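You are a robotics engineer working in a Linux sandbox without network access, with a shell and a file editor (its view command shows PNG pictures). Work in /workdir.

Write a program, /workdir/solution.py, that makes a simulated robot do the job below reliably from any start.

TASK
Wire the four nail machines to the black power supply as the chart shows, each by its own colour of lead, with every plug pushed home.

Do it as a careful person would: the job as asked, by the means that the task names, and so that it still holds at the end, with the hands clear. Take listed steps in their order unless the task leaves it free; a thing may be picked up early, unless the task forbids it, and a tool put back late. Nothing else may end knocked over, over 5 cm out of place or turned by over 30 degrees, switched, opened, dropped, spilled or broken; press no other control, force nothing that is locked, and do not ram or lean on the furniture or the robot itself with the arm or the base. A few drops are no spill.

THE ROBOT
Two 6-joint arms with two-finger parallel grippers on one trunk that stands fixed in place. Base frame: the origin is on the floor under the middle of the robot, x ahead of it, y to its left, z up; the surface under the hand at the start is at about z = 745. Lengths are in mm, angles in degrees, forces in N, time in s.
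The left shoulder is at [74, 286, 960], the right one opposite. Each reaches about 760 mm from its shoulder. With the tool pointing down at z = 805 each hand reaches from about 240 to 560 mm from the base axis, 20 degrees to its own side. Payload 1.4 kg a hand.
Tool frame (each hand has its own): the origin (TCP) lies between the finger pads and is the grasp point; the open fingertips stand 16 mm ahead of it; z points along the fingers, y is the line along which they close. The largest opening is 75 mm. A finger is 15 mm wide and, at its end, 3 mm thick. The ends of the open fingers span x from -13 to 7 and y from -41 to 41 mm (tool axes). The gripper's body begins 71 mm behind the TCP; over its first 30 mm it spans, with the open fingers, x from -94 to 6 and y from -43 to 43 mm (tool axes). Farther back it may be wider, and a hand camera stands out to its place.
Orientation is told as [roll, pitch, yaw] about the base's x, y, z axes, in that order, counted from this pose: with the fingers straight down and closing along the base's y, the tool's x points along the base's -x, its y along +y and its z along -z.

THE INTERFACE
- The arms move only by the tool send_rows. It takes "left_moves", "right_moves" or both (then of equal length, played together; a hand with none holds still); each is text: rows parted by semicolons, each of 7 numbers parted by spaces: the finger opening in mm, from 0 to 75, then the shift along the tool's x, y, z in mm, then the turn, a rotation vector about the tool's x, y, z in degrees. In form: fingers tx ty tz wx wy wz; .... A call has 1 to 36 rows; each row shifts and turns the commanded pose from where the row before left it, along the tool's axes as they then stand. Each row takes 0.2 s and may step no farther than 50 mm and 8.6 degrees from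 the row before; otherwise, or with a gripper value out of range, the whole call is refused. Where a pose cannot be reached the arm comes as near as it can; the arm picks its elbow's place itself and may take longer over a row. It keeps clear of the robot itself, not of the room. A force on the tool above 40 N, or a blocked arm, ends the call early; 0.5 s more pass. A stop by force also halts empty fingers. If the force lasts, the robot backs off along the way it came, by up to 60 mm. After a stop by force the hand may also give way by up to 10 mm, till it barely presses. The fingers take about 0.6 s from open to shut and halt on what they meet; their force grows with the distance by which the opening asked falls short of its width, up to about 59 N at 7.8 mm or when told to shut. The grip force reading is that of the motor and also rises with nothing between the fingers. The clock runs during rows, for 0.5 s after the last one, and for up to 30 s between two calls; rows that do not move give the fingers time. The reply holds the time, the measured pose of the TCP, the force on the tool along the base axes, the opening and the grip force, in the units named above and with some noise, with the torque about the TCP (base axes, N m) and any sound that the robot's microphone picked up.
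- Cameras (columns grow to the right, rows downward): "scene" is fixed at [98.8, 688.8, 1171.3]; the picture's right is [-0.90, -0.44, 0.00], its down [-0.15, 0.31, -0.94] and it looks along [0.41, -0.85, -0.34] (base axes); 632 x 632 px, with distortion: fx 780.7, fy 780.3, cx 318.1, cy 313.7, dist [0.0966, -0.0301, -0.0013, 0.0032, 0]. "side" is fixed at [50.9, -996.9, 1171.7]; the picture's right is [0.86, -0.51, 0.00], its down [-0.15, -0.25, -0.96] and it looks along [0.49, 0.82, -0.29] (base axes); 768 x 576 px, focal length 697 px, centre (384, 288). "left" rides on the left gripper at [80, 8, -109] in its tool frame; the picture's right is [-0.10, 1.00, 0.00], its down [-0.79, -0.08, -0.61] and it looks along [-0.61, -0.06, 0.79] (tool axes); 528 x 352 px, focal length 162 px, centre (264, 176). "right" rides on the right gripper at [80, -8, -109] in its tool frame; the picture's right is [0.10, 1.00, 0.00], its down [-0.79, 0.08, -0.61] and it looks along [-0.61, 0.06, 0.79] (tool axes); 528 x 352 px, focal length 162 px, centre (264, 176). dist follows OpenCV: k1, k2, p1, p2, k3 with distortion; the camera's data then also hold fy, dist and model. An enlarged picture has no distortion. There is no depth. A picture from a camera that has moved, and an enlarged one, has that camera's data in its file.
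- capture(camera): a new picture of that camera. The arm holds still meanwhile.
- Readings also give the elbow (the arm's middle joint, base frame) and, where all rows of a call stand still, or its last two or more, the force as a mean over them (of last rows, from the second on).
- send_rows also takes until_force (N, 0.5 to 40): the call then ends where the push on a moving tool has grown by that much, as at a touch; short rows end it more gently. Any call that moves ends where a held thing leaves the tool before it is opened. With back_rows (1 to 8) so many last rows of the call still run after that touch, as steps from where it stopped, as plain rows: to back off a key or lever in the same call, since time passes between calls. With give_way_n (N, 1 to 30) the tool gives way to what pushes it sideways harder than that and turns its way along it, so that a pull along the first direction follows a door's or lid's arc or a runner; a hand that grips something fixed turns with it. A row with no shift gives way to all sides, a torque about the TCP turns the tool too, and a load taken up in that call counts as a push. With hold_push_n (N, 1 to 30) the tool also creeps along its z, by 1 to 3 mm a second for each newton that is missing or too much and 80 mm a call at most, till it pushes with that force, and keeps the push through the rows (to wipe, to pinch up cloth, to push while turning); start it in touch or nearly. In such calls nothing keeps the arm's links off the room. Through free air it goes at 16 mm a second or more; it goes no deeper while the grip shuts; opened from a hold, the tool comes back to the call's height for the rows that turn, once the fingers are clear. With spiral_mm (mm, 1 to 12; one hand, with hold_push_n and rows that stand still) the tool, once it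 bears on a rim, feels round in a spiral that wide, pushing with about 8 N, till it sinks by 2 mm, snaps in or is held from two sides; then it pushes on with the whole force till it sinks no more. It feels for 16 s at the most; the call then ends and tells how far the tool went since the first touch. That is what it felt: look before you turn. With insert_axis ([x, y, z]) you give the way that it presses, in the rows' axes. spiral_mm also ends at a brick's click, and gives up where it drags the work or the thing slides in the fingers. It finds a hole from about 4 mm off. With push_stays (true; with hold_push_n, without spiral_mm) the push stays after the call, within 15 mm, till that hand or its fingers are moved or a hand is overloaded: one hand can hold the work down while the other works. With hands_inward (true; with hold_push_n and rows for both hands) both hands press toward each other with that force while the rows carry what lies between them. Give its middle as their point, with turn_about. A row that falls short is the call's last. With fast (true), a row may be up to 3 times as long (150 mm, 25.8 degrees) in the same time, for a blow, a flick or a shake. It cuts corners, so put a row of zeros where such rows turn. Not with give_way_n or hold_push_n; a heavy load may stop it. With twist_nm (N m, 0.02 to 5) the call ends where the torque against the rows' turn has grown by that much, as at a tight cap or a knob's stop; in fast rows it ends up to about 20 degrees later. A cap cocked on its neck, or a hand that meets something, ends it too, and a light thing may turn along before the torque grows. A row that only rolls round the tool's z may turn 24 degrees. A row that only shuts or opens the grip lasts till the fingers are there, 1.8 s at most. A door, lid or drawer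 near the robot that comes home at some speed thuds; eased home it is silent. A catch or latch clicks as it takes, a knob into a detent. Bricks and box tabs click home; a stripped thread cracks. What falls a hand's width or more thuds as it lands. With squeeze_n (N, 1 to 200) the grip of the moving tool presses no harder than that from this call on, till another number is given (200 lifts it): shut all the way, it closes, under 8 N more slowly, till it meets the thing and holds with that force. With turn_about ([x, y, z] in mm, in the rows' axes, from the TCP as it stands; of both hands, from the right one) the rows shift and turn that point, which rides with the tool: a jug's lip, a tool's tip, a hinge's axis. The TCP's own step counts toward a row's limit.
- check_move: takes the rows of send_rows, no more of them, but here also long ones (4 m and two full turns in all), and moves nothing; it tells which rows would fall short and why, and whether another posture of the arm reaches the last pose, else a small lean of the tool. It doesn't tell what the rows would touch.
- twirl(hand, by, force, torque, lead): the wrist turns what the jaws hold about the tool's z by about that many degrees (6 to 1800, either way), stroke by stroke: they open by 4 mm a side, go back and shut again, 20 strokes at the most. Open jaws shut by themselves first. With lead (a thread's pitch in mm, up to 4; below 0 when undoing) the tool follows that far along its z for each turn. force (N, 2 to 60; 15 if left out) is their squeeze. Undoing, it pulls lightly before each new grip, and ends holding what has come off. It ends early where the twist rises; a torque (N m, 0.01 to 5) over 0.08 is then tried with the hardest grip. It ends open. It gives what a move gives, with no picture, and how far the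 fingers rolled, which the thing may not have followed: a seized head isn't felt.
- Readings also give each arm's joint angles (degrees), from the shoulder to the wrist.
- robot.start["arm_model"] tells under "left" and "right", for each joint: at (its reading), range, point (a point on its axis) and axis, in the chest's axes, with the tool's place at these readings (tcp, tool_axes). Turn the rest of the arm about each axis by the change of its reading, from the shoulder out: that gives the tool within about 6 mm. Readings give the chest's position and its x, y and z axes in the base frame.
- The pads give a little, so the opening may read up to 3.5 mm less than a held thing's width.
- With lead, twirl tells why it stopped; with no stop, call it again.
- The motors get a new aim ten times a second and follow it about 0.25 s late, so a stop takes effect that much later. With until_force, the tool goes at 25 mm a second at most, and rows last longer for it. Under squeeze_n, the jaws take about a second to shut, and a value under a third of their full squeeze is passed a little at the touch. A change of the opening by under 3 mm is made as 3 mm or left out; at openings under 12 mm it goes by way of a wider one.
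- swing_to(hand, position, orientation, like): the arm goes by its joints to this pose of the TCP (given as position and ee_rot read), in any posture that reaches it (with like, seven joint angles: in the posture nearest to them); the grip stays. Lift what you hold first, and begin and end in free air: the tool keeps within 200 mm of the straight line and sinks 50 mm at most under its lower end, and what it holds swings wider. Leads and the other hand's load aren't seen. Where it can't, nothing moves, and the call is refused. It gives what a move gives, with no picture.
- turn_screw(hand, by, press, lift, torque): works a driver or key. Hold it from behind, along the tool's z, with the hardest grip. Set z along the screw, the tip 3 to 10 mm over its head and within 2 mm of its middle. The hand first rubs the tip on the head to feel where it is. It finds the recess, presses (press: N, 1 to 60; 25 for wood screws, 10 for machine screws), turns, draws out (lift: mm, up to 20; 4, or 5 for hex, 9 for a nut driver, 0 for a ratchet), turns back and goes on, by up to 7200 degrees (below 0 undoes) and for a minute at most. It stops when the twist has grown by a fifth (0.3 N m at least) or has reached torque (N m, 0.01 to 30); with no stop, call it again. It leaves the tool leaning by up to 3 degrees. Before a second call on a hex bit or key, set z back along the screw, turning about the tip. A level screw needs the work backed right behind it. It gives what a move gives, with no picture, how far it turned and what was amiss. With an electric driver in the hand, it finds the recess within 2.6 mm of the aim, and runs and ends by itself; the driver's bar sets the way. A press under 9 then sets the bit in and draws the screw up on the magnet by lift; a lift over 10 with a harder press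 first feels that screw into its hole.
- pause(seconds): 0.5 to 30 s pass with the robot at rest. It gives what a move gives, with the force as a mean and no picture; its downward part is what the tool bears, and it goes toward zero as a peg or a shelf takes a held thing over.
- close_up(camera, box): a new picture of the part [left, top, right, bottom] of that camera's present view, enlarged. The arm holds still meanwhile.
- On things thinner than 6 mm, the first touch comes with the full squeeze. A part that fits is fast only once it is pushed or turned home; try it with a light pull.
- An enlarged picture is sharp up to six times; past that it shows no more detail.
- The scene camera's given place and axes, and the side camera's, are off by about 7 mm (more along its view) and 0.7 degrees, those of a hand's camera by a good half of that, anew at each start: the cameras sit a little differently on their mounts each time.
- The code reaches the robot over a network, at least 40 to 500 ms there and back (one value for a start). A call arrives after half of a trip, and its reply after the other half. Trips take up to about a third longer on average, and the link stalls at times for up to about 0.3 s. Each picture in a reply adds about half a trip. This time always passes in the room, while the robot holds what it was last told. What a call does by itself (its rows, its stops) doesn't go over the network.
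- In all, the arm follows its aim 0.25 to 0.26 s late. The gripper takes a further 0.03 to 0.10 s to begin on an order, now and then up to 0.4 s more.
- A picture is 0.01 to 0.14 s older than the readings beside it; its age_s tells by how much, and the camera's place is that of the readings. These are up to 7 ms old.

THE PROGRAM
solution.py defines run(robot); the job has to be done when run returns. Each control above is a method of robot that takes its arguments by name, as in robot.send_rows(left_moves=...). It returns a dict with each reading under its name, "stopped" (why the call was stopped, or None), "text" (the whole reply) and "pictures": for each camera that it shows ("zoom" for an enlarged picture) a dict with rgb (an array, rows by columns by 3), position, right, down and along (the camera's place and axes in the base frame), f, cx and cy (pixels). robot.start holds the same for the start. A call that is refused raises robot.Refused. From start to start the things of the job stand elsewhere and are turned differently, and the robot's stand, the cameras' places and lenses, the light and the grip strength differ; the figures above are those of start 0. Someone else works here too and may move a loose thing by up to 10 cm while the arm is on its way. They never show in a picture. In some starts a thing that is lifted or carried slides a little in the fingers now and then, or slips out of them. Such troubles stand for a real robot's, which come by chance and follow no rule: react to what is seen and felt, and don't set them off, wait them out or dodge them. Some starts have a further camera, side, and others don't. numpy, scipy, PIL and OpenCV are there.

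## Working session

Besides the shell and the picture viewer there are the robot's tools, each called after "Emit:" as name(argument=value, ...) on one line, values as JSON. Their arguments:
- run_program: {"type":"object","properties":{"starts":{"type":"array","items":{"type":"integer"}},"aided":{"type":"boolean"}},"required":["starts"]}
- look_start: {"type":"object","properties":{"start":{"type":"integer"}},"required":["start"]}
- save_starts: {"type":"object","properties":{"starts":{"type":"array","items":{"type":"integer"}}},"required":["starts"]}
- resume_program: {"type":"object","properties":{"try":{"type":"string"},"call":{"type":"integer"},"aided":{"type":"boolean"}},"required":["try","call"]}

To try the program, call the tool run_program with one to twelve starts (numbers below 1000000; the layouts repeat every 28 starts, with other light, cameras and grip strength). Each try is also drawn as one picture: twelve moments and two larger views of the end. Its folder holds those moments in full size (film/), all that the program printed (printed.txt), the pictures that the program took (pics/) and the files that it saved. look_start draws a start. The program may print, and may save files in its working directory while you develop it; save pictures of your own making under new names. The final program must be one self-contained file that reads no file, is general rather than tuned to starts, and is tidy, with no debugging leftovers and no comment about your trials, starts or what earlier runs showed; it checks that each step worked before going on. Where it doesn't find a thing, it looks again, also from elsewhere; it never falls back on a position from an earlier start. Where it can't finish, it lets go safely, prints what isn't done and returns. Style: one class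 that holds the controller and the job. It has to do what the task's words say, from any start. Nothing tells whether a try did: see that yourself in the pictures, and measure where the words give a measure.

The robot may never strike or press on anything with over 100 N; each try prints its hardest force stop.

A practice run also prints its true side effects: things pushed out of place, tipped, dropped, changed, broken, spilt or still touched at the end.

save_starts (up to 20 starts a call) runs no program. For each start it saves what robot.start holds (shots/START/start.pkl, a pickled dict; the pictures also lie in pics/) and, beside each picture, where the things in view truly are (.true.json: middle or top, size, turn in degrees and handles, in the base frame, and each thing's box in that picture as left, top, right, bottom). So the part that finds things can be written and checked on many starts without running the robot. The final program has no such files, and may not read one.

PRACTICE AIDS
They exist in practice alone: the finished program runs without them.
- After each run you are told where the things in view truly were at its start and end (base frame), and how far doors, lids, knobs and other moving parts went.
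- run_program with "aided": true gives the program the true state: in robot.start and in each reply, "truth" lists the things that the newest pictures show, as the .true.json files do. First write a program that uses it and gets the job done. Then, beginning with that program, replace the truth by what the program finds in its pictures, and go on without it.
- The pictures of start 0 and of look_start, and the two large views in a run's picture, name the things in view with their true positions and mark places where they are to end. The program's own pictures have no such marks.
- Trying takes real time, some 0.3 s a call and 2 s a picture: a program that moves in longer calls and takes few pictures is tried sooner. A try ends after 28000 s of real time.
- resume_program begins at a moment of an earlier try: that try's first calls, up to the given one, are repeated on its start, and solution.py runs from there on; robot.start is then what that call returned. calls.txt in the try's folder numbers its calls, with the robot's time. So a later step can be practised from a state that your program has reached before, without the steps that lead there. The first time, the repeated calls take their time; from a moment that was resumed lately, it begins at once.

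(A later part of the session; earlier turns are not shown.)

Emit:
run_program(starts=[1,4,5,6,7,8,9,10,11,12], aided=true)

```text
start 1: the program ran to its end; ended at 140 s after 81 calls; force stops 0; side effects: none; picture: runs/016_start1/film.png
truly, at the start (base frame, mm): red lead middle [465.0, 220.0, 749.0]; red plug middle [383.0, 375.0, 751.0], turned -159.0 degrees; red plug middle [428.0, 380.0, 751.0], turned 128.0 degrees; green lead middle [122.0, 564.0, 747.0]; green plug middle [209.0, 417.0, 751.0], turned 178.0 degrees; green plug middle [244.0, 445.0, 751.0], turned -142.0 degrees; yellow lead middle [209.0, 603.0, 747.0]; yellow plug middle [302.0, 461.0, 751.0], turned 45.0 degrees; yellow plug middle [336.0, 491.0, 751.0], turned -146.0 degrees; blue lead middle [490.0, 137.0, 747.0]; blue plug middle [390.0, 277.0, 751.0], turned -159.0 degrees; blue plug middle [432.0, 289.0, 751.0], turned 10.0 degrees; dust fan middle [322.0, 619.0, 779.0], turned -43.0 degrees; power supply middle [550.0, 578.0, 779.0], turned -43.0 degrees; wax warmer middle [607.0, 353.0, 796.0], turned -43.0 degrees; nail drill middle [212.0, 722.0, 791.0], turned -43.0 degrees
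truly, at the end (base frame, mm): red lead middle [465.0, 220.0, 749.0]; red plug middle [383.0, 375.0, 751.0], turned -159.0 degrees; red plug middle [428.0, 380.0, 751.0], turned 128.0 degrees; green lead middle [122.0, 564.0, 747.0]; green plug middle [209.0, 417.0, 751.0], turned 178.0 degrees; green plug middle [244.0, 445.0, 751.0], turned -142.0 degrees; yellow lead middle [209.0, 603.0, 747.0]; yellow plug middle [302.0, 461.0, 751.0], turned 45.0 degrees; yellow plug middle [336.0, 491.0, 751.0], turned -146.0 degrees; blue lead middle [490.0, 137.0, 747.0]; blue plug middle [390.0, 277.0, 751.0], turned -159.0 degrees; blue plug middle [432.0, 289.0, 751.0], turned 10.0 degrees; wax warmer middle [607.0, 353.0, 796.0], turned -43.0 degrees; brush cleaner middle [717.0, 251.0, 797.0], turned -43.0 degrees; power supply middle [550.0, 578.0, 779.0], turned -43.0 degrees; dust fan middle [322.0, 619.0, 779.0], turned -43.0 degrees
Traceback (most recent call last):
  File "solution.py", line 1257, in run
    try: main(r)
         ~~~~^^^
  File "solution.py", line 1294, in main
    w = Wirer(r); w.work()
                  ~~~~~~^^
  File "solution.py", line 1228, in work
    self.wire()
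    ~~~~~~~~~^^
  File "solution.py", line 1216, in wire
    if not self.pick(move.arm, move.plug, move.style, views):
           ~~~~~~~~~^^^^^^^^^^^^^^^^^^^^^^^^^^^^^^^^^^^^^^^^
  File "solution.py", line 1066, in pick
    plug, views = self.locate_plug(arm, plug, style)
                  ~~~~~~~~~~~~~~~~^^^^^^^^^^^^^^^^^^
  File "solution.py", line 1046, in locate_plug
    self.go(arm, shifted(self.grasp(plug, above), 60 * UP))
                         ~~~~~~~~~~^^^^^^^^^^^^^
  File "solution.py", line 945, in grasp
    rotation = turn(np.radians(style.roll) * plug.axis) @ attitude(yaw_of(plug.axis) + style.flip, style.tilt)
                               ^^^^^^^^^^
AttributeError: 'types.SimpleNamespace' object has no attribute 'roll'

start 4: the program ran to its end; ended at 163 s after 88 calls; force stops 0; side effects: none; picture: runs/016_start4/film.png
truly, at the start (base frame, mm): red lead middle [379.0, -214.0, 747.0]; red plug middle [423.0, -48.0, 751.0], turned 159.0 degrees; red plug middle [463.0, -68.0, 751.0], turned -7.0 degrees; green lead middle [298.0, 158.0, 746.0]; green plug middle [335.0, -8.0, 751.0], turned -160.0 degrees; green plug middle [377.0, 8.0, 751.0], turned -160.0 degrees; yellow lead middle [414.0, 284.0, 747.0]; yellow plug middle [418.0, 114.0, 751.0], turned 14.0 degrees; yellow plug middle [462.0, 121.0, 751.0], turned -178.0 degrees; blue lead middle [325.0, -304.0, 748.0]; blue plug middle [352.0, -136.0, 751.0], turned -17.0 degrees; blue plug middle [396.0, -150.0, 751.0], turned -19.0 degrees; wax warmer middle [573.0, -215.0, 796.0], turned -88.0 degrees; dust fan middle [560.0, 175.0, 779.0], turned -88.0 degrees; brush cleaner middle [579.0, -365.0, 797.0], turned -88.0 degrees; nail drill middle [554.0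, 325.0, 791.0], turned -88.0 degrees
truly, at the end (base frame, mm): red lead middle [379.0, -214.0, 747.0]; red plug middle [423.0, -48.0, 751.0], turned 159.0 degrees; red plug middle [463.0, -68.0, 751.0], turned -7.0 degrees; green lead middle [298.0, 158.0, 746.0]; green plug middle [335.0, -8.0, 751.0], turned -160.0 degrees; green plug middle [377.0, 8.0, 751.0], turned -160.0 degrees; yellow lead middle [414.0, 284.0, 747.0]; yellow plug middle [418.0, 114.0, 751.0], turned 14.0 degrees; yellow plug middle [462.0, 121.0, 751.0], turned -178.0 degrees; blue lead middle [325.0, -304.0, 748.0]; blue plug middle [352.0, -136.0, 751.0], turned -17.0 degrees; blue plug middle [396.0, -150.0, 751.0], turned -19.0 degrees; dust fan middle [560.0, 175.0, 779.0], turned -88.0 degrees; nail drill middle [554.0, 325.0, 791.0], turned -88.0 degrees; gel polish bottle middle [398.0, -636.0, 780.0], turned -88.0 degrees; gel polish bottle middle [463.0, -634.0, 780.0], turned -88.0 degrees
Traceback (most recent call last):
  File "solution.py", line 1257, in run
    try: main(r)
         ~~~~^^^
  File "solution.py", line 1294, in main
    w = Wirer(r); w.work()
                  ~~~~~~^^
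  File "solution.py", line 1228, in work
    self.wire()
    ~~~~~~~~~^^
  File "solution.py", line 1216, in wire
    if not self.pick(move.arm, move.plug, move.style, views):
           ~~~~~~~~~^^^^^^^^^^^^^^^^^^^^^^^^^^^^^^^^^^^^^^^^
  File "solution.py", line 1066, in pick
    plug, views = self.locate_plug(arm, plug, style)
                  ~~~~~~~~~~~~~~~~^^^^^^^^^^^^^^^^^^
  File "solution.py", line 1046, in locate_plug
    self.go(arm, shifted(self.grasp(plug, above), 60 * UP))
                         ~~~~~~~~~~^^^^^^^^^^^^^
  File "solution.py", line 945, in grasp
    rotation = turn(np.radians(style.roll) * plug.axis) @ attitude(yaw_of(plug.axis) + style.flip, style.tilt)
                               ^^^^^^^^^^
AttributeError: 'types.SimpleNamespace' object has no attribute 'roll'

start 5: the program ran to its end; ended at 155 s after 91 calls; force stops 0; side effects: none; picture: runs/016_start5/film.png
truly, at the start (base frame, mm): red lead middle [386.0, -214.0, 748.0]; red plug middle [414.0, -45.0, 751.0], turned 173.0 degrees; red plug middle [454.0, -61.0, 751.0], turned 169.0 degrees; green lead middle [322.0, 368.0, 748.0]; green plug middle [294.0, 201.0, 751.0], turned -121.0 degrees; green plug middle [339.0, 199.0, 751.0], turned 174.0 degrees; yellow lead middle [287.0, 178.0, 747.0]; yellow plug middle [321.0, 12.0, 751.0], turned 23.0 degrees; yellow plug middle [363.0, 27.0, 751.0], turned -169.0 degrees; blue lead middle [356.0, -260.0, 749.0]; blue plug middle [313.0, -84.0, 751.0], turned 25.0 degrees; blue plug middle [361.0, -104.0, 751.0], turned 5.0 degrees; wax warmer middle [538.0, -180.0, 796.0], turned -88.0 degrees; dust fan middle [524.0, 210.0, 779.0], turned -88.0 degrees; nail drill middle [519.0, 360.0,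 791.0], turned -88.0 degrees; brush cleaner middle [543.0, -329.0, 797.0], turned -88.0 degrees
truly, at the end (base frame, mm): red lead middle [386.0, -214.0, 748.0]; red plug middle [414.0, -45.0, 751.0], turned 173.0 degrees; red plug middle [454.0, -61.0, 751.0], turned 169.0 degrees; green lead middle [322.0, 368.0, 748.0]; green plug middle [294.0, 201.0, 751.0], turned -121.0 degrees; green plug middle [339.0, 199.0, 751.0], turned 174.0 degrees; yellow lead middle [287.0, 178.0, 747.0]; yellow plug middle [321.0, 12.0, 751.0], turned 23.0 degrees; yellow plug middle [363.0, 27.0, 751.0], turned -169.0 degrees; blue lead middle [356.0, -260.0, 749.0]; blue plug middle [313.0, -84.0, 751.0], turned 25.0 degrees; blue plug middle [361.0, -104.0, 751.0], turned 5.0 degrees; dust fan middle [524.0, 210.0, 779.0], turned -88.0 degrees; gel polish bottle middle [363.0, -601.0, 780.0], turned -88.0 degrees; nail drill middle [519.0, 360.0, 791.0], turned -88.0 degrees; gel polish bottle middle [428.0, -599.0, 780.0], turned -88.0 degrees
Traceback (most recent call last):
  File "solution.py", line 1257, in run
    try: main(r)
         ~~~~^^^
  File "solution.py", line 1294, in main
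    w = Wirer(r); w.work()
                  ~~~~~~^^
  File "solution.py", line 1228, in work
    self.wire()
    ~~~~~~~~~^^
  File "solution.py", line 1216, in wire
    if not self.pick(move.arm, move.plug, move.style, views):
           ~~~~~~~~~^^^^^^^^^^^^^^^^^^^^^^^^^^^^^^^^^^^^^^^^
  File "solution.py", line 1066, in pick
    plug, views = self.locate_plug(arm, plug, style)
                  ~~~~~~~~~~~~~~~~^^^^^^^^^^^^^^^^^^
  File "solution.py", line 1046, in locate_plug
    self.go(arm, shifted(self.grasp(plug, above), 60 * UP))
                         ~~~~~~~~~~^^^^^^^^^^^^^
  File "solution.py", line 945, in grasp
    rotation = turn(np.radians(style.roll) * plug.axis) @ attitude(yaw_of(plug.axis) + style.flip, style.tilt)
                               ^^^^^^^^^^
AttributeError: 'types.SimpleNamespace' object has no attribute 'roll'

start 6: the program ran to its end; ended at 176 s after 88 calls; force stops 0; side effects: none; picture: runs/016_start6/film.png
truly, at the start (base frame, mm): red lead middle [394.0, -345.0, 747.0]; red plug middle [343.0, -182.0, 751.0], turned 156.0 degrees; red plug middle [385.0, -199.0, 751.0], turned -19.0 degrees; green lead middle [373.0, 55.0, 747.0]; green plug middle [335.0, -110.0, 751.0], turned 134.0 degrees; green plug middle [380.0, -114.0, 751.0], turned 172.0 degrees; yellow lead middle [435.0, 139.0, 748.0]; yellow plug middle [419.0, -17.0, 751.0], turned -18.0 degrees; yellow plug middle [461.0, -32.0, 751.0], turned 156.0 degrees; blue lead middle [316.0, -438.0, 747.0]; blue plug middle [307.0, -268.0, 751.0], turned 170.0 degrees; blue plug middle [352.0, -272.0, 751.0], turned -1.0 degrees; wax warmer middle [538.0, -321.0, 796.0], turned -88.0 degrees; dust fan middle [524.0, 69.0, 779.0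], turned -88.0 degrees; brush cleaner middle [543.0, -471.0, 797.0], turned -88.0 degrees; nail drill middle [519.0, 219.0, 791.0], turned -88.0 degrees
truly, at the end (base frame, mm): red lead middle [394.0, -345.0, 747.0]; red plug middle [343.0, -182.0, 751.0], turned 156.0 degrees; red plug middle [385.0, -199.0, 751.0], turned -19.0 degrees; green lead middle [373.0, 55.0, 747.0]; green plug middle [335.0, -110.0, 751.0], turned 134.0 degrees; green plug middle [380.0, -114.0, 751.0], turned 172.0 degrees; yellow lead middle [435.0, 139.0, 748.0]; yellow plug middle [419.0, -17.0, 751.0], turned -18.0 degrees; yellow plug middle [461.0, -32.0, 751.0], turned 156.0 degrees; blue lead middle [316.0, -438.0, 747.0]; blue plug middle [307.0, -268.0, 751.0], turned 170.0 degrees; blue plug middle [352.0, -272.0, 751.0], turned -1.0 degrees; dust fan middle [524.0, 69.0, 779.0], turned -88.0 degrees; nail drill middle [519.0, 219.0, 791.0], turned -88.0 degrees; brush cleaner middle [543.0, -471.0, 797.0], turned -88.0 degrees; wax warmer middle [538.0, -321.0, 796.0], turned -88.0 degrees
Traceback (most recent call last):
  File "solution.py", line 1257, in run
    try: main(r)
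         ~~~~^^^
  File "solution.py", line 1294, in main
    w = Wirer(r); w.work()
                  ~~~~~~^^
  File "solution.py", line 1228, in work
    self.wire()
    ~~~~~~~~~^^
  File "solution.py", line 1216, in wire
    if not self.pick(move.arm, move.plug, move.style, views):
           ~~~~~~~~~^^^^^^^^^^^^^^^^^^^^^^^^^^^^^^^^^^^^^^^^
  File "solution.py", line 1066, in pick
    plug, views = self.locate_plug(arm, plug, style)
                  ~~~~~~~~~~~~~~~~^^^^^^^^^^^^^^^^^^
  File "solution.py", line 1046, in locate_plug
    self.go(arm, shifted(self.grasp(plug, above), 60 * UP))
                         ~~~~~~~~~~^^^^^^^^^^^^^
  File "solution.py", line 945, in grasp
    rotation = turn(np.radians(style.roll) * plug.axis) @ attitude(yaw_of(plug.axis) + style.flip, style.tilt)
                               ^^^^^^^^^^
AttributeError: 'types.SimpleNamespace' object has no attribute 'roll'

start 7: the program ran to its end; ended at 145 s after 88 calls; force stops 0; side effects: none; picture: runs/016_start7/film.png
truly, at the start (base frame, mm): red lead middle [479.0, -263.0, 747.0]; red plug middle [423.0, -103.0, 751.0], turned -171.0 degrees; red plug middle [467.0, -94.0, 751.0], turned 16.0 degrees; green lead middle [382.0, 201.0, 747.0]; green plug middle [373.0, 51.0, 751.0], turned -23.0 degrees; green plug middle [413.0, 32.0, 751.0], turned 152.0 degrees; yellow lead middle [426.0, 271.0, 747.0]; yellow plug middle [433.0, 101.0, 751.0], turned 14.0 degrees; yellow plug middle [477.0, 109.0, 751.0], turned 179.0 degrees; blue lead middle [366.0, -357.0, 747.0]; blue plug middle [346.0, -189.0, 751.0], turned 176.0 degrees; blue plug middle [390.0, -189.0, 751.0], turned 8.0 degrees; wax warmer middle [573.0, -215.0, 796.0], turned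 -88.0 degrees; nail drill middle [554.0, 325.0, 791.0], turned -88.0 degrees; brush cleaner middle [579.0, -365.0, 797.0], turned -88.0 degrees
truly, at the end (base frame, mm): red lead middle [479.0, -263.0, 747.0]; red plug middle [423.0, -103.0, 751.0], turned -171.0 degrees; red plug middle [467.0, -94.0, 751.0], turned 16.0 degrees; green lead middle [382.0, 201.0, 747.0]; green plug middle [373.0, 51.0, 751.0], turned -23.0 degrees; green plug middle [413.0, 32.0, 751.0], turned 152.0 degrees; yellow lead middle [426.0, 271.0, 747.0]; yellow plug middle [433.0, 101.0, 751.0], turned 14.0 degrees; yellow plug middle [477.0, 109.0, 751.0], turned 179.0 degrees; blue lead middle [366.0, -357.0, 747.0]; blue plug middle [346.0, -189.0, 751.0], turned 176.0 degrees; blue plug middle [390.0, -189.0, 751.0], turned 8.0 degrees; dust fan middle [560.0, 175.0, 779.0], turned -88.0 degrees; nail drill middle [554.0, 325.0, 791.0], turned -88.0 degrees; gel polish bottle middle [398.0, -636.0, 780.0], turned -88.0 degrees; gel polish bottle middle [463.0, -634.0, 780.0], turned -88.0 degrees
Traceback (most recent call last):
  File "solution.py", line 1257, in run
    try: main(r)
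         ~~~~^^^
  File "solution.py", line 1294, in main
    w = Wirer(r); w.work()
                  ~~~~~~^^
  File "solution.py", line 1228, in work
    self.wire()
    ~~~~~~~~~^^
  File "solution.py", line 1216, in wire
    if not self.pick(move.arm, move.plug, move.style, views):
           ~~~~~~~~~^^^^^^^^^^^^^^^^^^^^^^^^^^^^^^^^^^^^^^^^
  File "solution.py", line 1066, in pick
    plug, views = self.locate_plug(arm, plug, style)
                  ~~~~~~~~~~~~~~~~^^^^^^^^^^^^^^^^^^
  File "solution.py", line 1046, in locate_plug
    self.go(arm, shifted(self.grasp(plug, above), 60 * UP))
                         ~~~~~~~~~~^^^^^^^^^^^^^
  File "solution.py", line 945, in grasp
    rotation = turn(np.radians(style.roll) * plug.axis) @ attitude(yaw_of(plug.axis) + style.flip, style.tilt)
                               ^^^^^^^^^^
AttributeError: 'types.SimpleNamespace' object has no attribute 'roll'

start 8: the program ran to its end; ended at 159 s after 88 calls; force stops 0; side effects: none; picture: runs/016_start8/film.png
truly, at the start (base frame, mm): red lead middle [416.0, -272.0, 747.0]; red plug middle [412.0, -130.0, 751.0], turned -149.0 degrees; red plug middle [449.0, -105.0, 751.0], turned 37.0 degrees; green lead middle [252.0, 141.0, 747.0]; green plug middle [306.0, -20.0, 751.0], turned -154.0 degrees; green plug middle [347.0, 0.0, 751.0], turned -155.0 degrees; yellow lead middle [342.0, 266.0, 747.0]; yellow plug middle [352.0, 96.0, 751.0], turned 16.0 degrees; yellow plug middle [396.0, 105.0, 751.0], turned -177.0 degrees; blue lead middle [347.0, -249.0, 747.0]; blue plug middle [310.0, -108.0, 751.0], turned -143.0 degrees; blue plug middle [344.0, -79.0, 751.0], turned 45.0 degrees; wax warmer middle [503.0, -215.0, 796.0],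 turned -88.0 degrees; dust fan middle [489.0, 175.0, 779.0], turned -88.0 degrees; brush cleaner middle [508.0, -365.0, 797.0], turned -88.0 degrees; nail drill middle [484.0, 325.0, 791.0], turned -88.0 degrees
truly, at the end (base frame, mm): red lead middle [416.0, -272.0, 747.0]; red plug middle [412.0, -130.0, 751.0], turned -149.0 degrees; red plug middle [449.0, -105.0, 751.0], turned 37.0 degrees; green lead middle [252.0, 141.0, 747.0]; green plug middle [306.0, -20.0, 751.0], turned -154.0 degrees; green plug middle [347.0, 0.0, 751.0], turned -155.0 degrees; yellow lead middle [342.0, 266.0, 747.0]; yellow plug middle [352.0, 96.0, 751.0], turned 16.0 degrees; yellow plug middle [396.0, 105.0, 751.0], turned -177.0 degrees; blue lead middle [347.0, -249.0, 747.0]; blue plug middle [310.0, -108.0, 751.0], turned -143.0 degrees; blue plug middle [344.0, -79.0, 751.0], turned 45.0 degrees; dust fan middle [489.0, 175.0, 779.0], turned -88.0 degrees; brush cleaner middle [508.0, -365.0, 797.0], turned -88.0 degrees; gel polish bottle middle [327.0, -636.0, 780.0], turned -88.0 degrees; nail drill middle [484.0, 325.0, 791.0], turned -88.0 degrees
Traceback (most recent call last):
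  File "solution.py", line 1257, in run
    try: main(r)
         ~~~~^^^
  File "solution.py", line 1294, in main
    w = Wirer(r); w.work()
                  ~~~~~~^^
  File "solution.py", line 1228, in work
    self.wire()
    ~~~~~~~~~^^
  File "solution.py", line 1216, in wire
    if not self.pick(move.arm, move.plug, move.style, views):
           ~~~~~~~~~^^^^^^^^^^^^^^^^^^^^^^^^^^^^^^^^^^^^^^^^
  File "solution.py", line 1066, in pick
    plug, views = self.locate_plug(arm, plug, style)
                  ~~~~~~~~~~~~~~~~^^^^^^^^^^^^^^^^^^
  File "solution.py", line 1046, in locate_plug
    self.go(arm, shifted(self.grasp(plug, above), 60 * UP))
                         ~~~~~~~~~~^^^^^^^^^^^^^
  File "solution.py", line 945, in grasp
    rotation = turn(np.radians(style.roll) * plug.axis) @ attitude(yaw_of(plug.axis) + style.flip, style.tilt)
                               ^^^^^^^^^^
AttributeError: 'types.SimpleNamespace' object has no attribute 'roll'

start 9: the program ran to its end; ended at 159 s after 88 calls; force stops 0; side effects: none; picture: runs/016_start9/film.png
truly, at the start (base frame, mm): red lead middle [394.0, -161.0, 748.0]; red plug middle [398.0, 8.0, 751.0], turned -5.0 degrees; red plug middle [441.0, 3.0, 751.0], turned -6.0 degrees; green lead middle [349.0, 265.0, 747.0]; green plug middle [336.0, 96.0, 751.0], turned 143.0 degrees; green plug middle [381.0, 98.0, 751.0], turned -176.0 degrees; yellow lead middle [459.0, 224.0, 747.0]; yellow plug middle [467.0, 62.0, 751.0], turned 0.0 degrees; yellow plug middle [512.0, 60.0, 751.0], turned 174.0 degrees; blue lead middle [449.0, -284.0, 747.0]; blue plug middle [414.0, -119.0, 751.0], turned 171.0 degrees; blue plug middle [462.0, -114.0, 751.0], turned 12.0 degrees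; wax warmer middle [573.0, -215.0, 796.0], turned -88.0 degrees; dust fan middle [560.0, 175.0, 779.0], turned -88.0 degrees; brush cleaner middle [579.0, -365.0, 797.0], turned -88.0 degrees; nail drill middle [554.0, 325.0, 791.0], turned -88.0 degrees
truly, at the end (base frame, mm): red lead middle [394.0, -161.0, 748.0]; red plug middle [398.0, 8.0, 751.0], turned -5.0 degrees; red plug middle [441.0, 3.0, 751.0], turned -6.0 degrees; green lead middle [349.0, 265.0, 747.0]; green plug middle [336.0, 96.0, 751.0], turned 143.0 degrees; green plug middle [381.0, 98.0, 751.0], turned -176.0 degrees; yellow lead middle [459.0, 224.0, 747.0]; yellow plug middle [467.0, 62.0, 751.0], turned 0.0 degrees; yellow plug middle [512.0, 60.0, 751.0], turned 174.0 degrees; blue lead middle [449.0, -284.0, 747.0]; blue plug middle [414.0, -119.0, 751.0], turned 171.0 degrees; blue plug middle [462.0, -114.0, 751.0], turned 12.0 degrees; dust fan middle [560.0, 175.0, 779.0], turned -88.0 degrees; nail drill middle [554.0, 325.0, 791.0], turned -88.0 degrees; gel polish bottle middle [398.0, -636.0, 780.0], turned -88.0 degrees; gel polish bottle middle [463.0, -634.0, 780.0], turned -88.0 degrees
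Traceback (most recent call last):
  File "solution.py", line 1257, in run
    try: main(r)
         ~~~~^^^
  File "solution.py", line 1294, in main
    w = Wirer(r); w.work()
                  ~~~~~~^^
  File "solution.py", line 1228, in work
    self.wire()
    ~~~~~~~~~^^
  File "solution.py", line 1216, in wire
    if not self.pick(move.arm, move.plug, move.style, views):
           ~~~~~~~~~^^^^^^^^^^^^^^^^^^^^^^^^^^^^^^^^^^^^^^^^
  File "solution.py", line 1066, in pick
    plug, views = self.locate_plug(arm, plug, style)
                  ~~~~~~~~~~~~~~~~^^^^^^^^^^^^^^^^^^
  File "solution.py", line 1046, in locate_plug
    self.go(arm, shifted(self.grasp(plug, above), 60 * UP))
                         ~~~~~~~~~~^^^^^^^^^^^^^
  File "solution.py", line 945, in grasp
    rotation = turn(np.radians(style.roll) * plug.axis) @ attitude(yaw_of(plug.axis) + style.flip, style.tilt)
                               ^^^^^^^^^^
AttributeError: 'types.SimpleNamespace' object has no attribute 'roll'

start 10: the program ran to its end; ended at 149 s after 88 calls; force stops 0; side effects: none; picture: runs/016_start10/film.png
truly, at the start (base frame, mm): red lead middle [460.0, -165.0, 747.0]; red plug middle [418.0, -8.0, 751.0], turned -160.0 degrees; red plug middle [460.0, 8.0, 751.0], turned 22.0 degrees; green lead middle [313.0, 220.0, 747.0]; green plug middle [364.0, 58.0, 751.0], turned -155.0 degrees; green plug middle [405.0, 77.0, 751.0], turned -155.0 degrees; yellow lead middle [448.0, 304.0, 747.0]; yellow plug middle [429.0, 143.0, 751.0], turned -11.0 degrees; yellow plug middle [473.0, 133.0, 751.0], turned 164.0 degrees; blue lead middle [386.0, -241.0, 747.0]; blue plug middle [352.0, -75.0, 751.0], turned 178.0 degrees; blue plug middle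 [396.0, -72.0, 751.0], turned 14.0 degrees; wax warmer middle [573.0, -144.0, 796.0], turned -88.0 degrees; dust fan middle [560.0, 246.0, 779.0], turned -88.0 degrees; brush cleaner middle [579.0, -294.0, 797.0], turned -88.0 degrees; nail drill middle [554.0, 396.0, 791.0], turned -88.0 degrees
truly, at the end (base frame, mm): red lead middle [460.0, -165.0, 747.0]; red plug middle [418.0, -8.0, 751.0], turned -160.0 degrees; red plug middle [460.0, 8.0, 751.0], turned 22.0 degrees; green lead middle [313.0, 220.0, 747.0]; green plug middle [364.0, 58.0, 751.0], turned -155.0 degrees; green plug middle [405.0, 77.0, 751.0], turned -155.0 degrees; yellow lead middle [448.0, 304.0, 747.0]; yellow plug middle [429.0, 143.0, 751.0], turned -11.0 degrees; yellow plug middle [473.0, 133.0, 751.0], turned 164.0 degrees; blue lead middle [386.0, -241.0, 747.0]; blue plug middle [352.0, -75.0, 751.0], turned 178.0 degrees; blue plug middle [396.0, -72.0, 751.0], turned 14.0 degrees; dust fan middle [560.0, 246.0, 779.0], turned -88.0 degrees; gel polish bottle middle [398.0, -565.0, 780.0], turned -88.0 degrees; gel polish bottle middle [463.0, -563.0, 780.0], turned -88.0 degrees; nail drill middle [554.0, 396.0, 791.0], turned -88.0 degrees
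Traceback (most recent call last):
  File "solution.py", line 1257, in run
    try: main(r)
         ~~~~^^^
  File "solution.py", line 1294, in main
    w = Wirer(r); w.work()
                  ~~~~~~^^
  File "solution.py", line 1228, in work
    self.wire()
    ~~~~~~~~~^^
  File "solution.py", line 1216, in wire
    if not self.pick(move.arm, move.plug, move.style, views):
           ~~~~~~~~~^^^^^^^^^^^^^^^^^^^^^^^^^^^^^^^^^^^^^^^^
  File "solution.py", line 1066, in pick
    plug, views = self.locate_plug(arm, plug, style)
                  ~~~~~~~~~~~~~~~~^^^^^^^^^^^^^^^^^^
  File "solution.py", line 1046, in locate_plug
    self.go(arm, shifted(self.grasp(plug, above), 60 * UP))
                         ~~~~~~~~~~^^^^^^^^^^^^^
  File "solution.py", line 945, in grasp
    rotation = turn(np.radians(style.roll) * plug.axis) @ attitude(yaw_of(plug.axis) + style.flip, style.tilt)
                               ^^^^^^^^^^
AttributeError: 'types.SimpleNamespace' object has no attribute 'roll'

start 11: the program ran to its end; ended at 152 s after 88 calls; force stops 0; side effects: none; picture: runs/016_start11/film.png
truly, at the start (base frame, mm): red lead middle [293.0, -188.0, 747.0]; red plug middle [361.0, -32.0, 751.0], turned -31.0 degrees; red plug middle [399.0, -55.0, 751.0], turned -31.0 degrees; green lead middle [325.0, 228.0, 747.0]; green plug middle [308.0, 59.0, 751.0], turned 145.0 degrees; green plug middle [353.0, 60.0, 751.0], turned 179.0 degrees; yellow lead middle [408.0, 211.0, 747.0]; yellow plug middle [386.0, 50.0, 751.0], turned -10.0 degrees; yellow plug middle [430.0, 40.0, 751.0], turned 167.0 degrees; blue lead middle [417.0, -302.0, 747.0]; blue plug middle [400.0, -156.0, 751.0], turned -153.0 degrees; blue plug middle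 [438.0, -133.0, 751.0], turned 36.0 degrees; wax warmer middle [538.0, -250.0, 796.0], turned -88.0 degrees; dust fan middle [524.0, 140.0, 779.0], turned -88.0 degrees; nail drill middle [519.0, 289.0, 791.0], turned -88.0 degrees; brush cleaner middle [543.0, -400.0, 797.0], turned -88.0 degrees
truly, at the end (base frame, mm): red lead middle [293.0, -188.0, 747.0]; red plug middle [361.0, -32.0, 751.0], turned -31.0 degrees; red plug middle [399.0, -55.0, 751.0], turned -31.0 degrees; green lead middle [325.0, 228.0, 747.0]; green plug middle [308.0, 59.0, 751.0], turned 145.0 degrees; green plug middle [353.0, 60.0, 751.0], turned 179.0 degrees; yellow lead middle [408.0, 211.0, 747.0]; yellow plug middle [386.0, 50.0, 751.0], turned -10.0 degrees; yellow plug middle [430.0, 40.0, 751.0], turned 167.0 degrees; blue lead middle [417.0, -302.0, 747.0]; blue plug middle [400.0, -156.0, 751.0], turned -153.0 degrees; blue plug middle [438.0, -133.0, 751.0], turned 36.0 degrees; dust fan middle [524.0, 140.0, 779.0], turned -88.0 degrees; nail drill middle [519.0, 289.0, 791.0], turned -88.0 degrees; brush cleaner middle [543.0, -400.0, 797.0], turned -88.0 degrees; gel polish bottle middle [363.0, -672.0, 780.0], turned -88.0 degrees
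Traceback (most recent call last):
  File "solution.py", line 1257, in run
    try: main(r)
         ~~~~^^^
  File "solution.py", line 1294, in main
    w = Wirer(r); w.work()
                  ~~~~~~^^
  File "solution.py", line 1228, in work
    self.wire()
    ~~~~~~~~~^^
  File "solution.py", line 1216, in wire
    if not self.pick(move.arm, move.plug, move.style, views):
           ~~~~~~~~~^^^^^^^^^^^^^^^^^^^^^^^^^^^^^^^^^^^^^^^^
  File "solution.py", line 1066, in pick
    plug, views = self.locate_plug(arm, plug, style)
                  ~~~~~~~~~~~~~~~~^^^^^^^^^^^^^^^^^^
  File "solution.py", line 1046, in locate_plug
    self.go(arm, shifted(self.grasp(plug, above), 60 * UP))
                         ~~~~~~~~~~^^^^^^^^^^^^^
  File "solution.py", line 945, in grasp
    rotation = turn(np.radians(style.roll) * plug.axis) @ attitude(yaw_of(plug.axis) + style.flip, style.tilt)
                               ^^^^^^^^^^
AttributeError: 'types.SimpleNamespace' object has no attribute 'roll'

start 12: the program ran to its end; ended at 175 s after 91 calls; force stops 0; side effects: none; picture: runs/016_start12/film.png
truly, at the start (base frame, mm): red lead middle [441.0, -282.0, 747.0]; red plug middle [395.0, -118.0, 751.0], turned -172.0 degrees; red plug middle [439.0, -112.0, 751.0], turned 13.0 degrees; green lead middle [295.0, 248.0, 747.0]; green plug middle [298.0, 78.0, 751.0], turned 143.0 degrees; green plug middle [342.0, 85.0, 751.0], turned -173.0 degrees; yellow lead middle [364.0, 105.0, 747.0]; yellow plug middle [341.0, -61.0, 751.0], turned 42.0 degrees; yellow plug middle [376.0, -33.0, 751.0], turned -146.0 degrees; blue lead middle [375.0, -376.0, 747.0]; blue plug middle [326.0, -234.0, 751.0], turned -144.0 degrees; blue plug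 middle [360.0, -205.0, 751.0], turned 44.0 degrees; wax warmer middle [538.0, -250.0, 796.0], turned -88.0 degrees; brush cleaner middle [543.0, -400.0, 797.0], turned -88.0 degrees; dust fan middle [524.0, 140.0, 779.0], turned -88.0 degrees; nail drill middle [519.0, 289.0, 791.0], turned -88.0 degrees
truly, at the end (base frame, mm): red lead middle [441.0, -282.0, 747.0]; red plug middle [395.0, -118.0, 751.0], turned -172.0 degrees; red plug middle [439.0, -112.0, 751.0], turned 13.0 degrees; green lead middle [295.0, 248.0, 747.0]; green plug middle [298.0, 78.0, 751.0], turned 143.0 degrees; green plug middle [342.0, 85.0, 751.0], turned -173.0 degrees; yellow lead middle [364.0, 105.0, 747.0]; yellow plug middle [341.0, -61.0, 751.0], turned 42.0 degrees; yellow plug middle [376.0, -33.0, 751.0], turned -146.0 degrees; blue lead middle [375.0, -376.0, 747.0]; blue plug middle [326.0, -234.0, 751.0], turned -144.0 degrees; blue plug middle [360.0, -205.0, 751.0], turned 44.0 degrees; dust fan middle [524.0, 140.0, 779.0], turned -88.0 degrees; nail drill middle [519.0, 289.0, 791.0], turned -88.0 degrees; brush cleaner middle [543.0, -400.0, 797.0], turned -88.0 degrees; gel polish bottle middle [363.0, -672.0, 780.0], turned -88.0 degrees
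Traceback (most recent call last):
  File "solution.py", line 1257, in run
    try: main(r)
         ~~~~^^^
  File "solution.py", line 1294, in main
    w = Wirer(r); w.work()
                  ~~~~~~^^
  File "solution.py", line 1228, in work
    self.wire()
    ~~~~~~~~~^^
  File "solution.py", line 1216, in wire
    if not self.pick(move.arm, move.plug, move.style, views):
           ~~~~~~~~~^^^^^^^^^^^^^^^^^^^^^^^^^^^^^^^^^^^^^^^^
  File "solution.py", line 1066, in pick
    plug, views = self.locate_plug(arm, plug, style)
                  ~~~~~~~~~~~~~~~~^^^^^^^^^^^^^^^^^^
  File "solution.py", line 1046, in locate_plug
    self.go(arm, shifted(self.grasp(plug, above), 60 * UP))
                         ~~~~~~~~~~^^^^^^^^^^^^^
  File "solution.py", line 945, in grasp
    rotation = turn(np.radians(style.roll) * plug.axis) @ attitude(yaw_of(plug.axis) + style.flip, style.tilt)
                               ^^^^^^^^^^
AttributeError: 'types.SimpleNamespace' object has no attribute 'roll'
```

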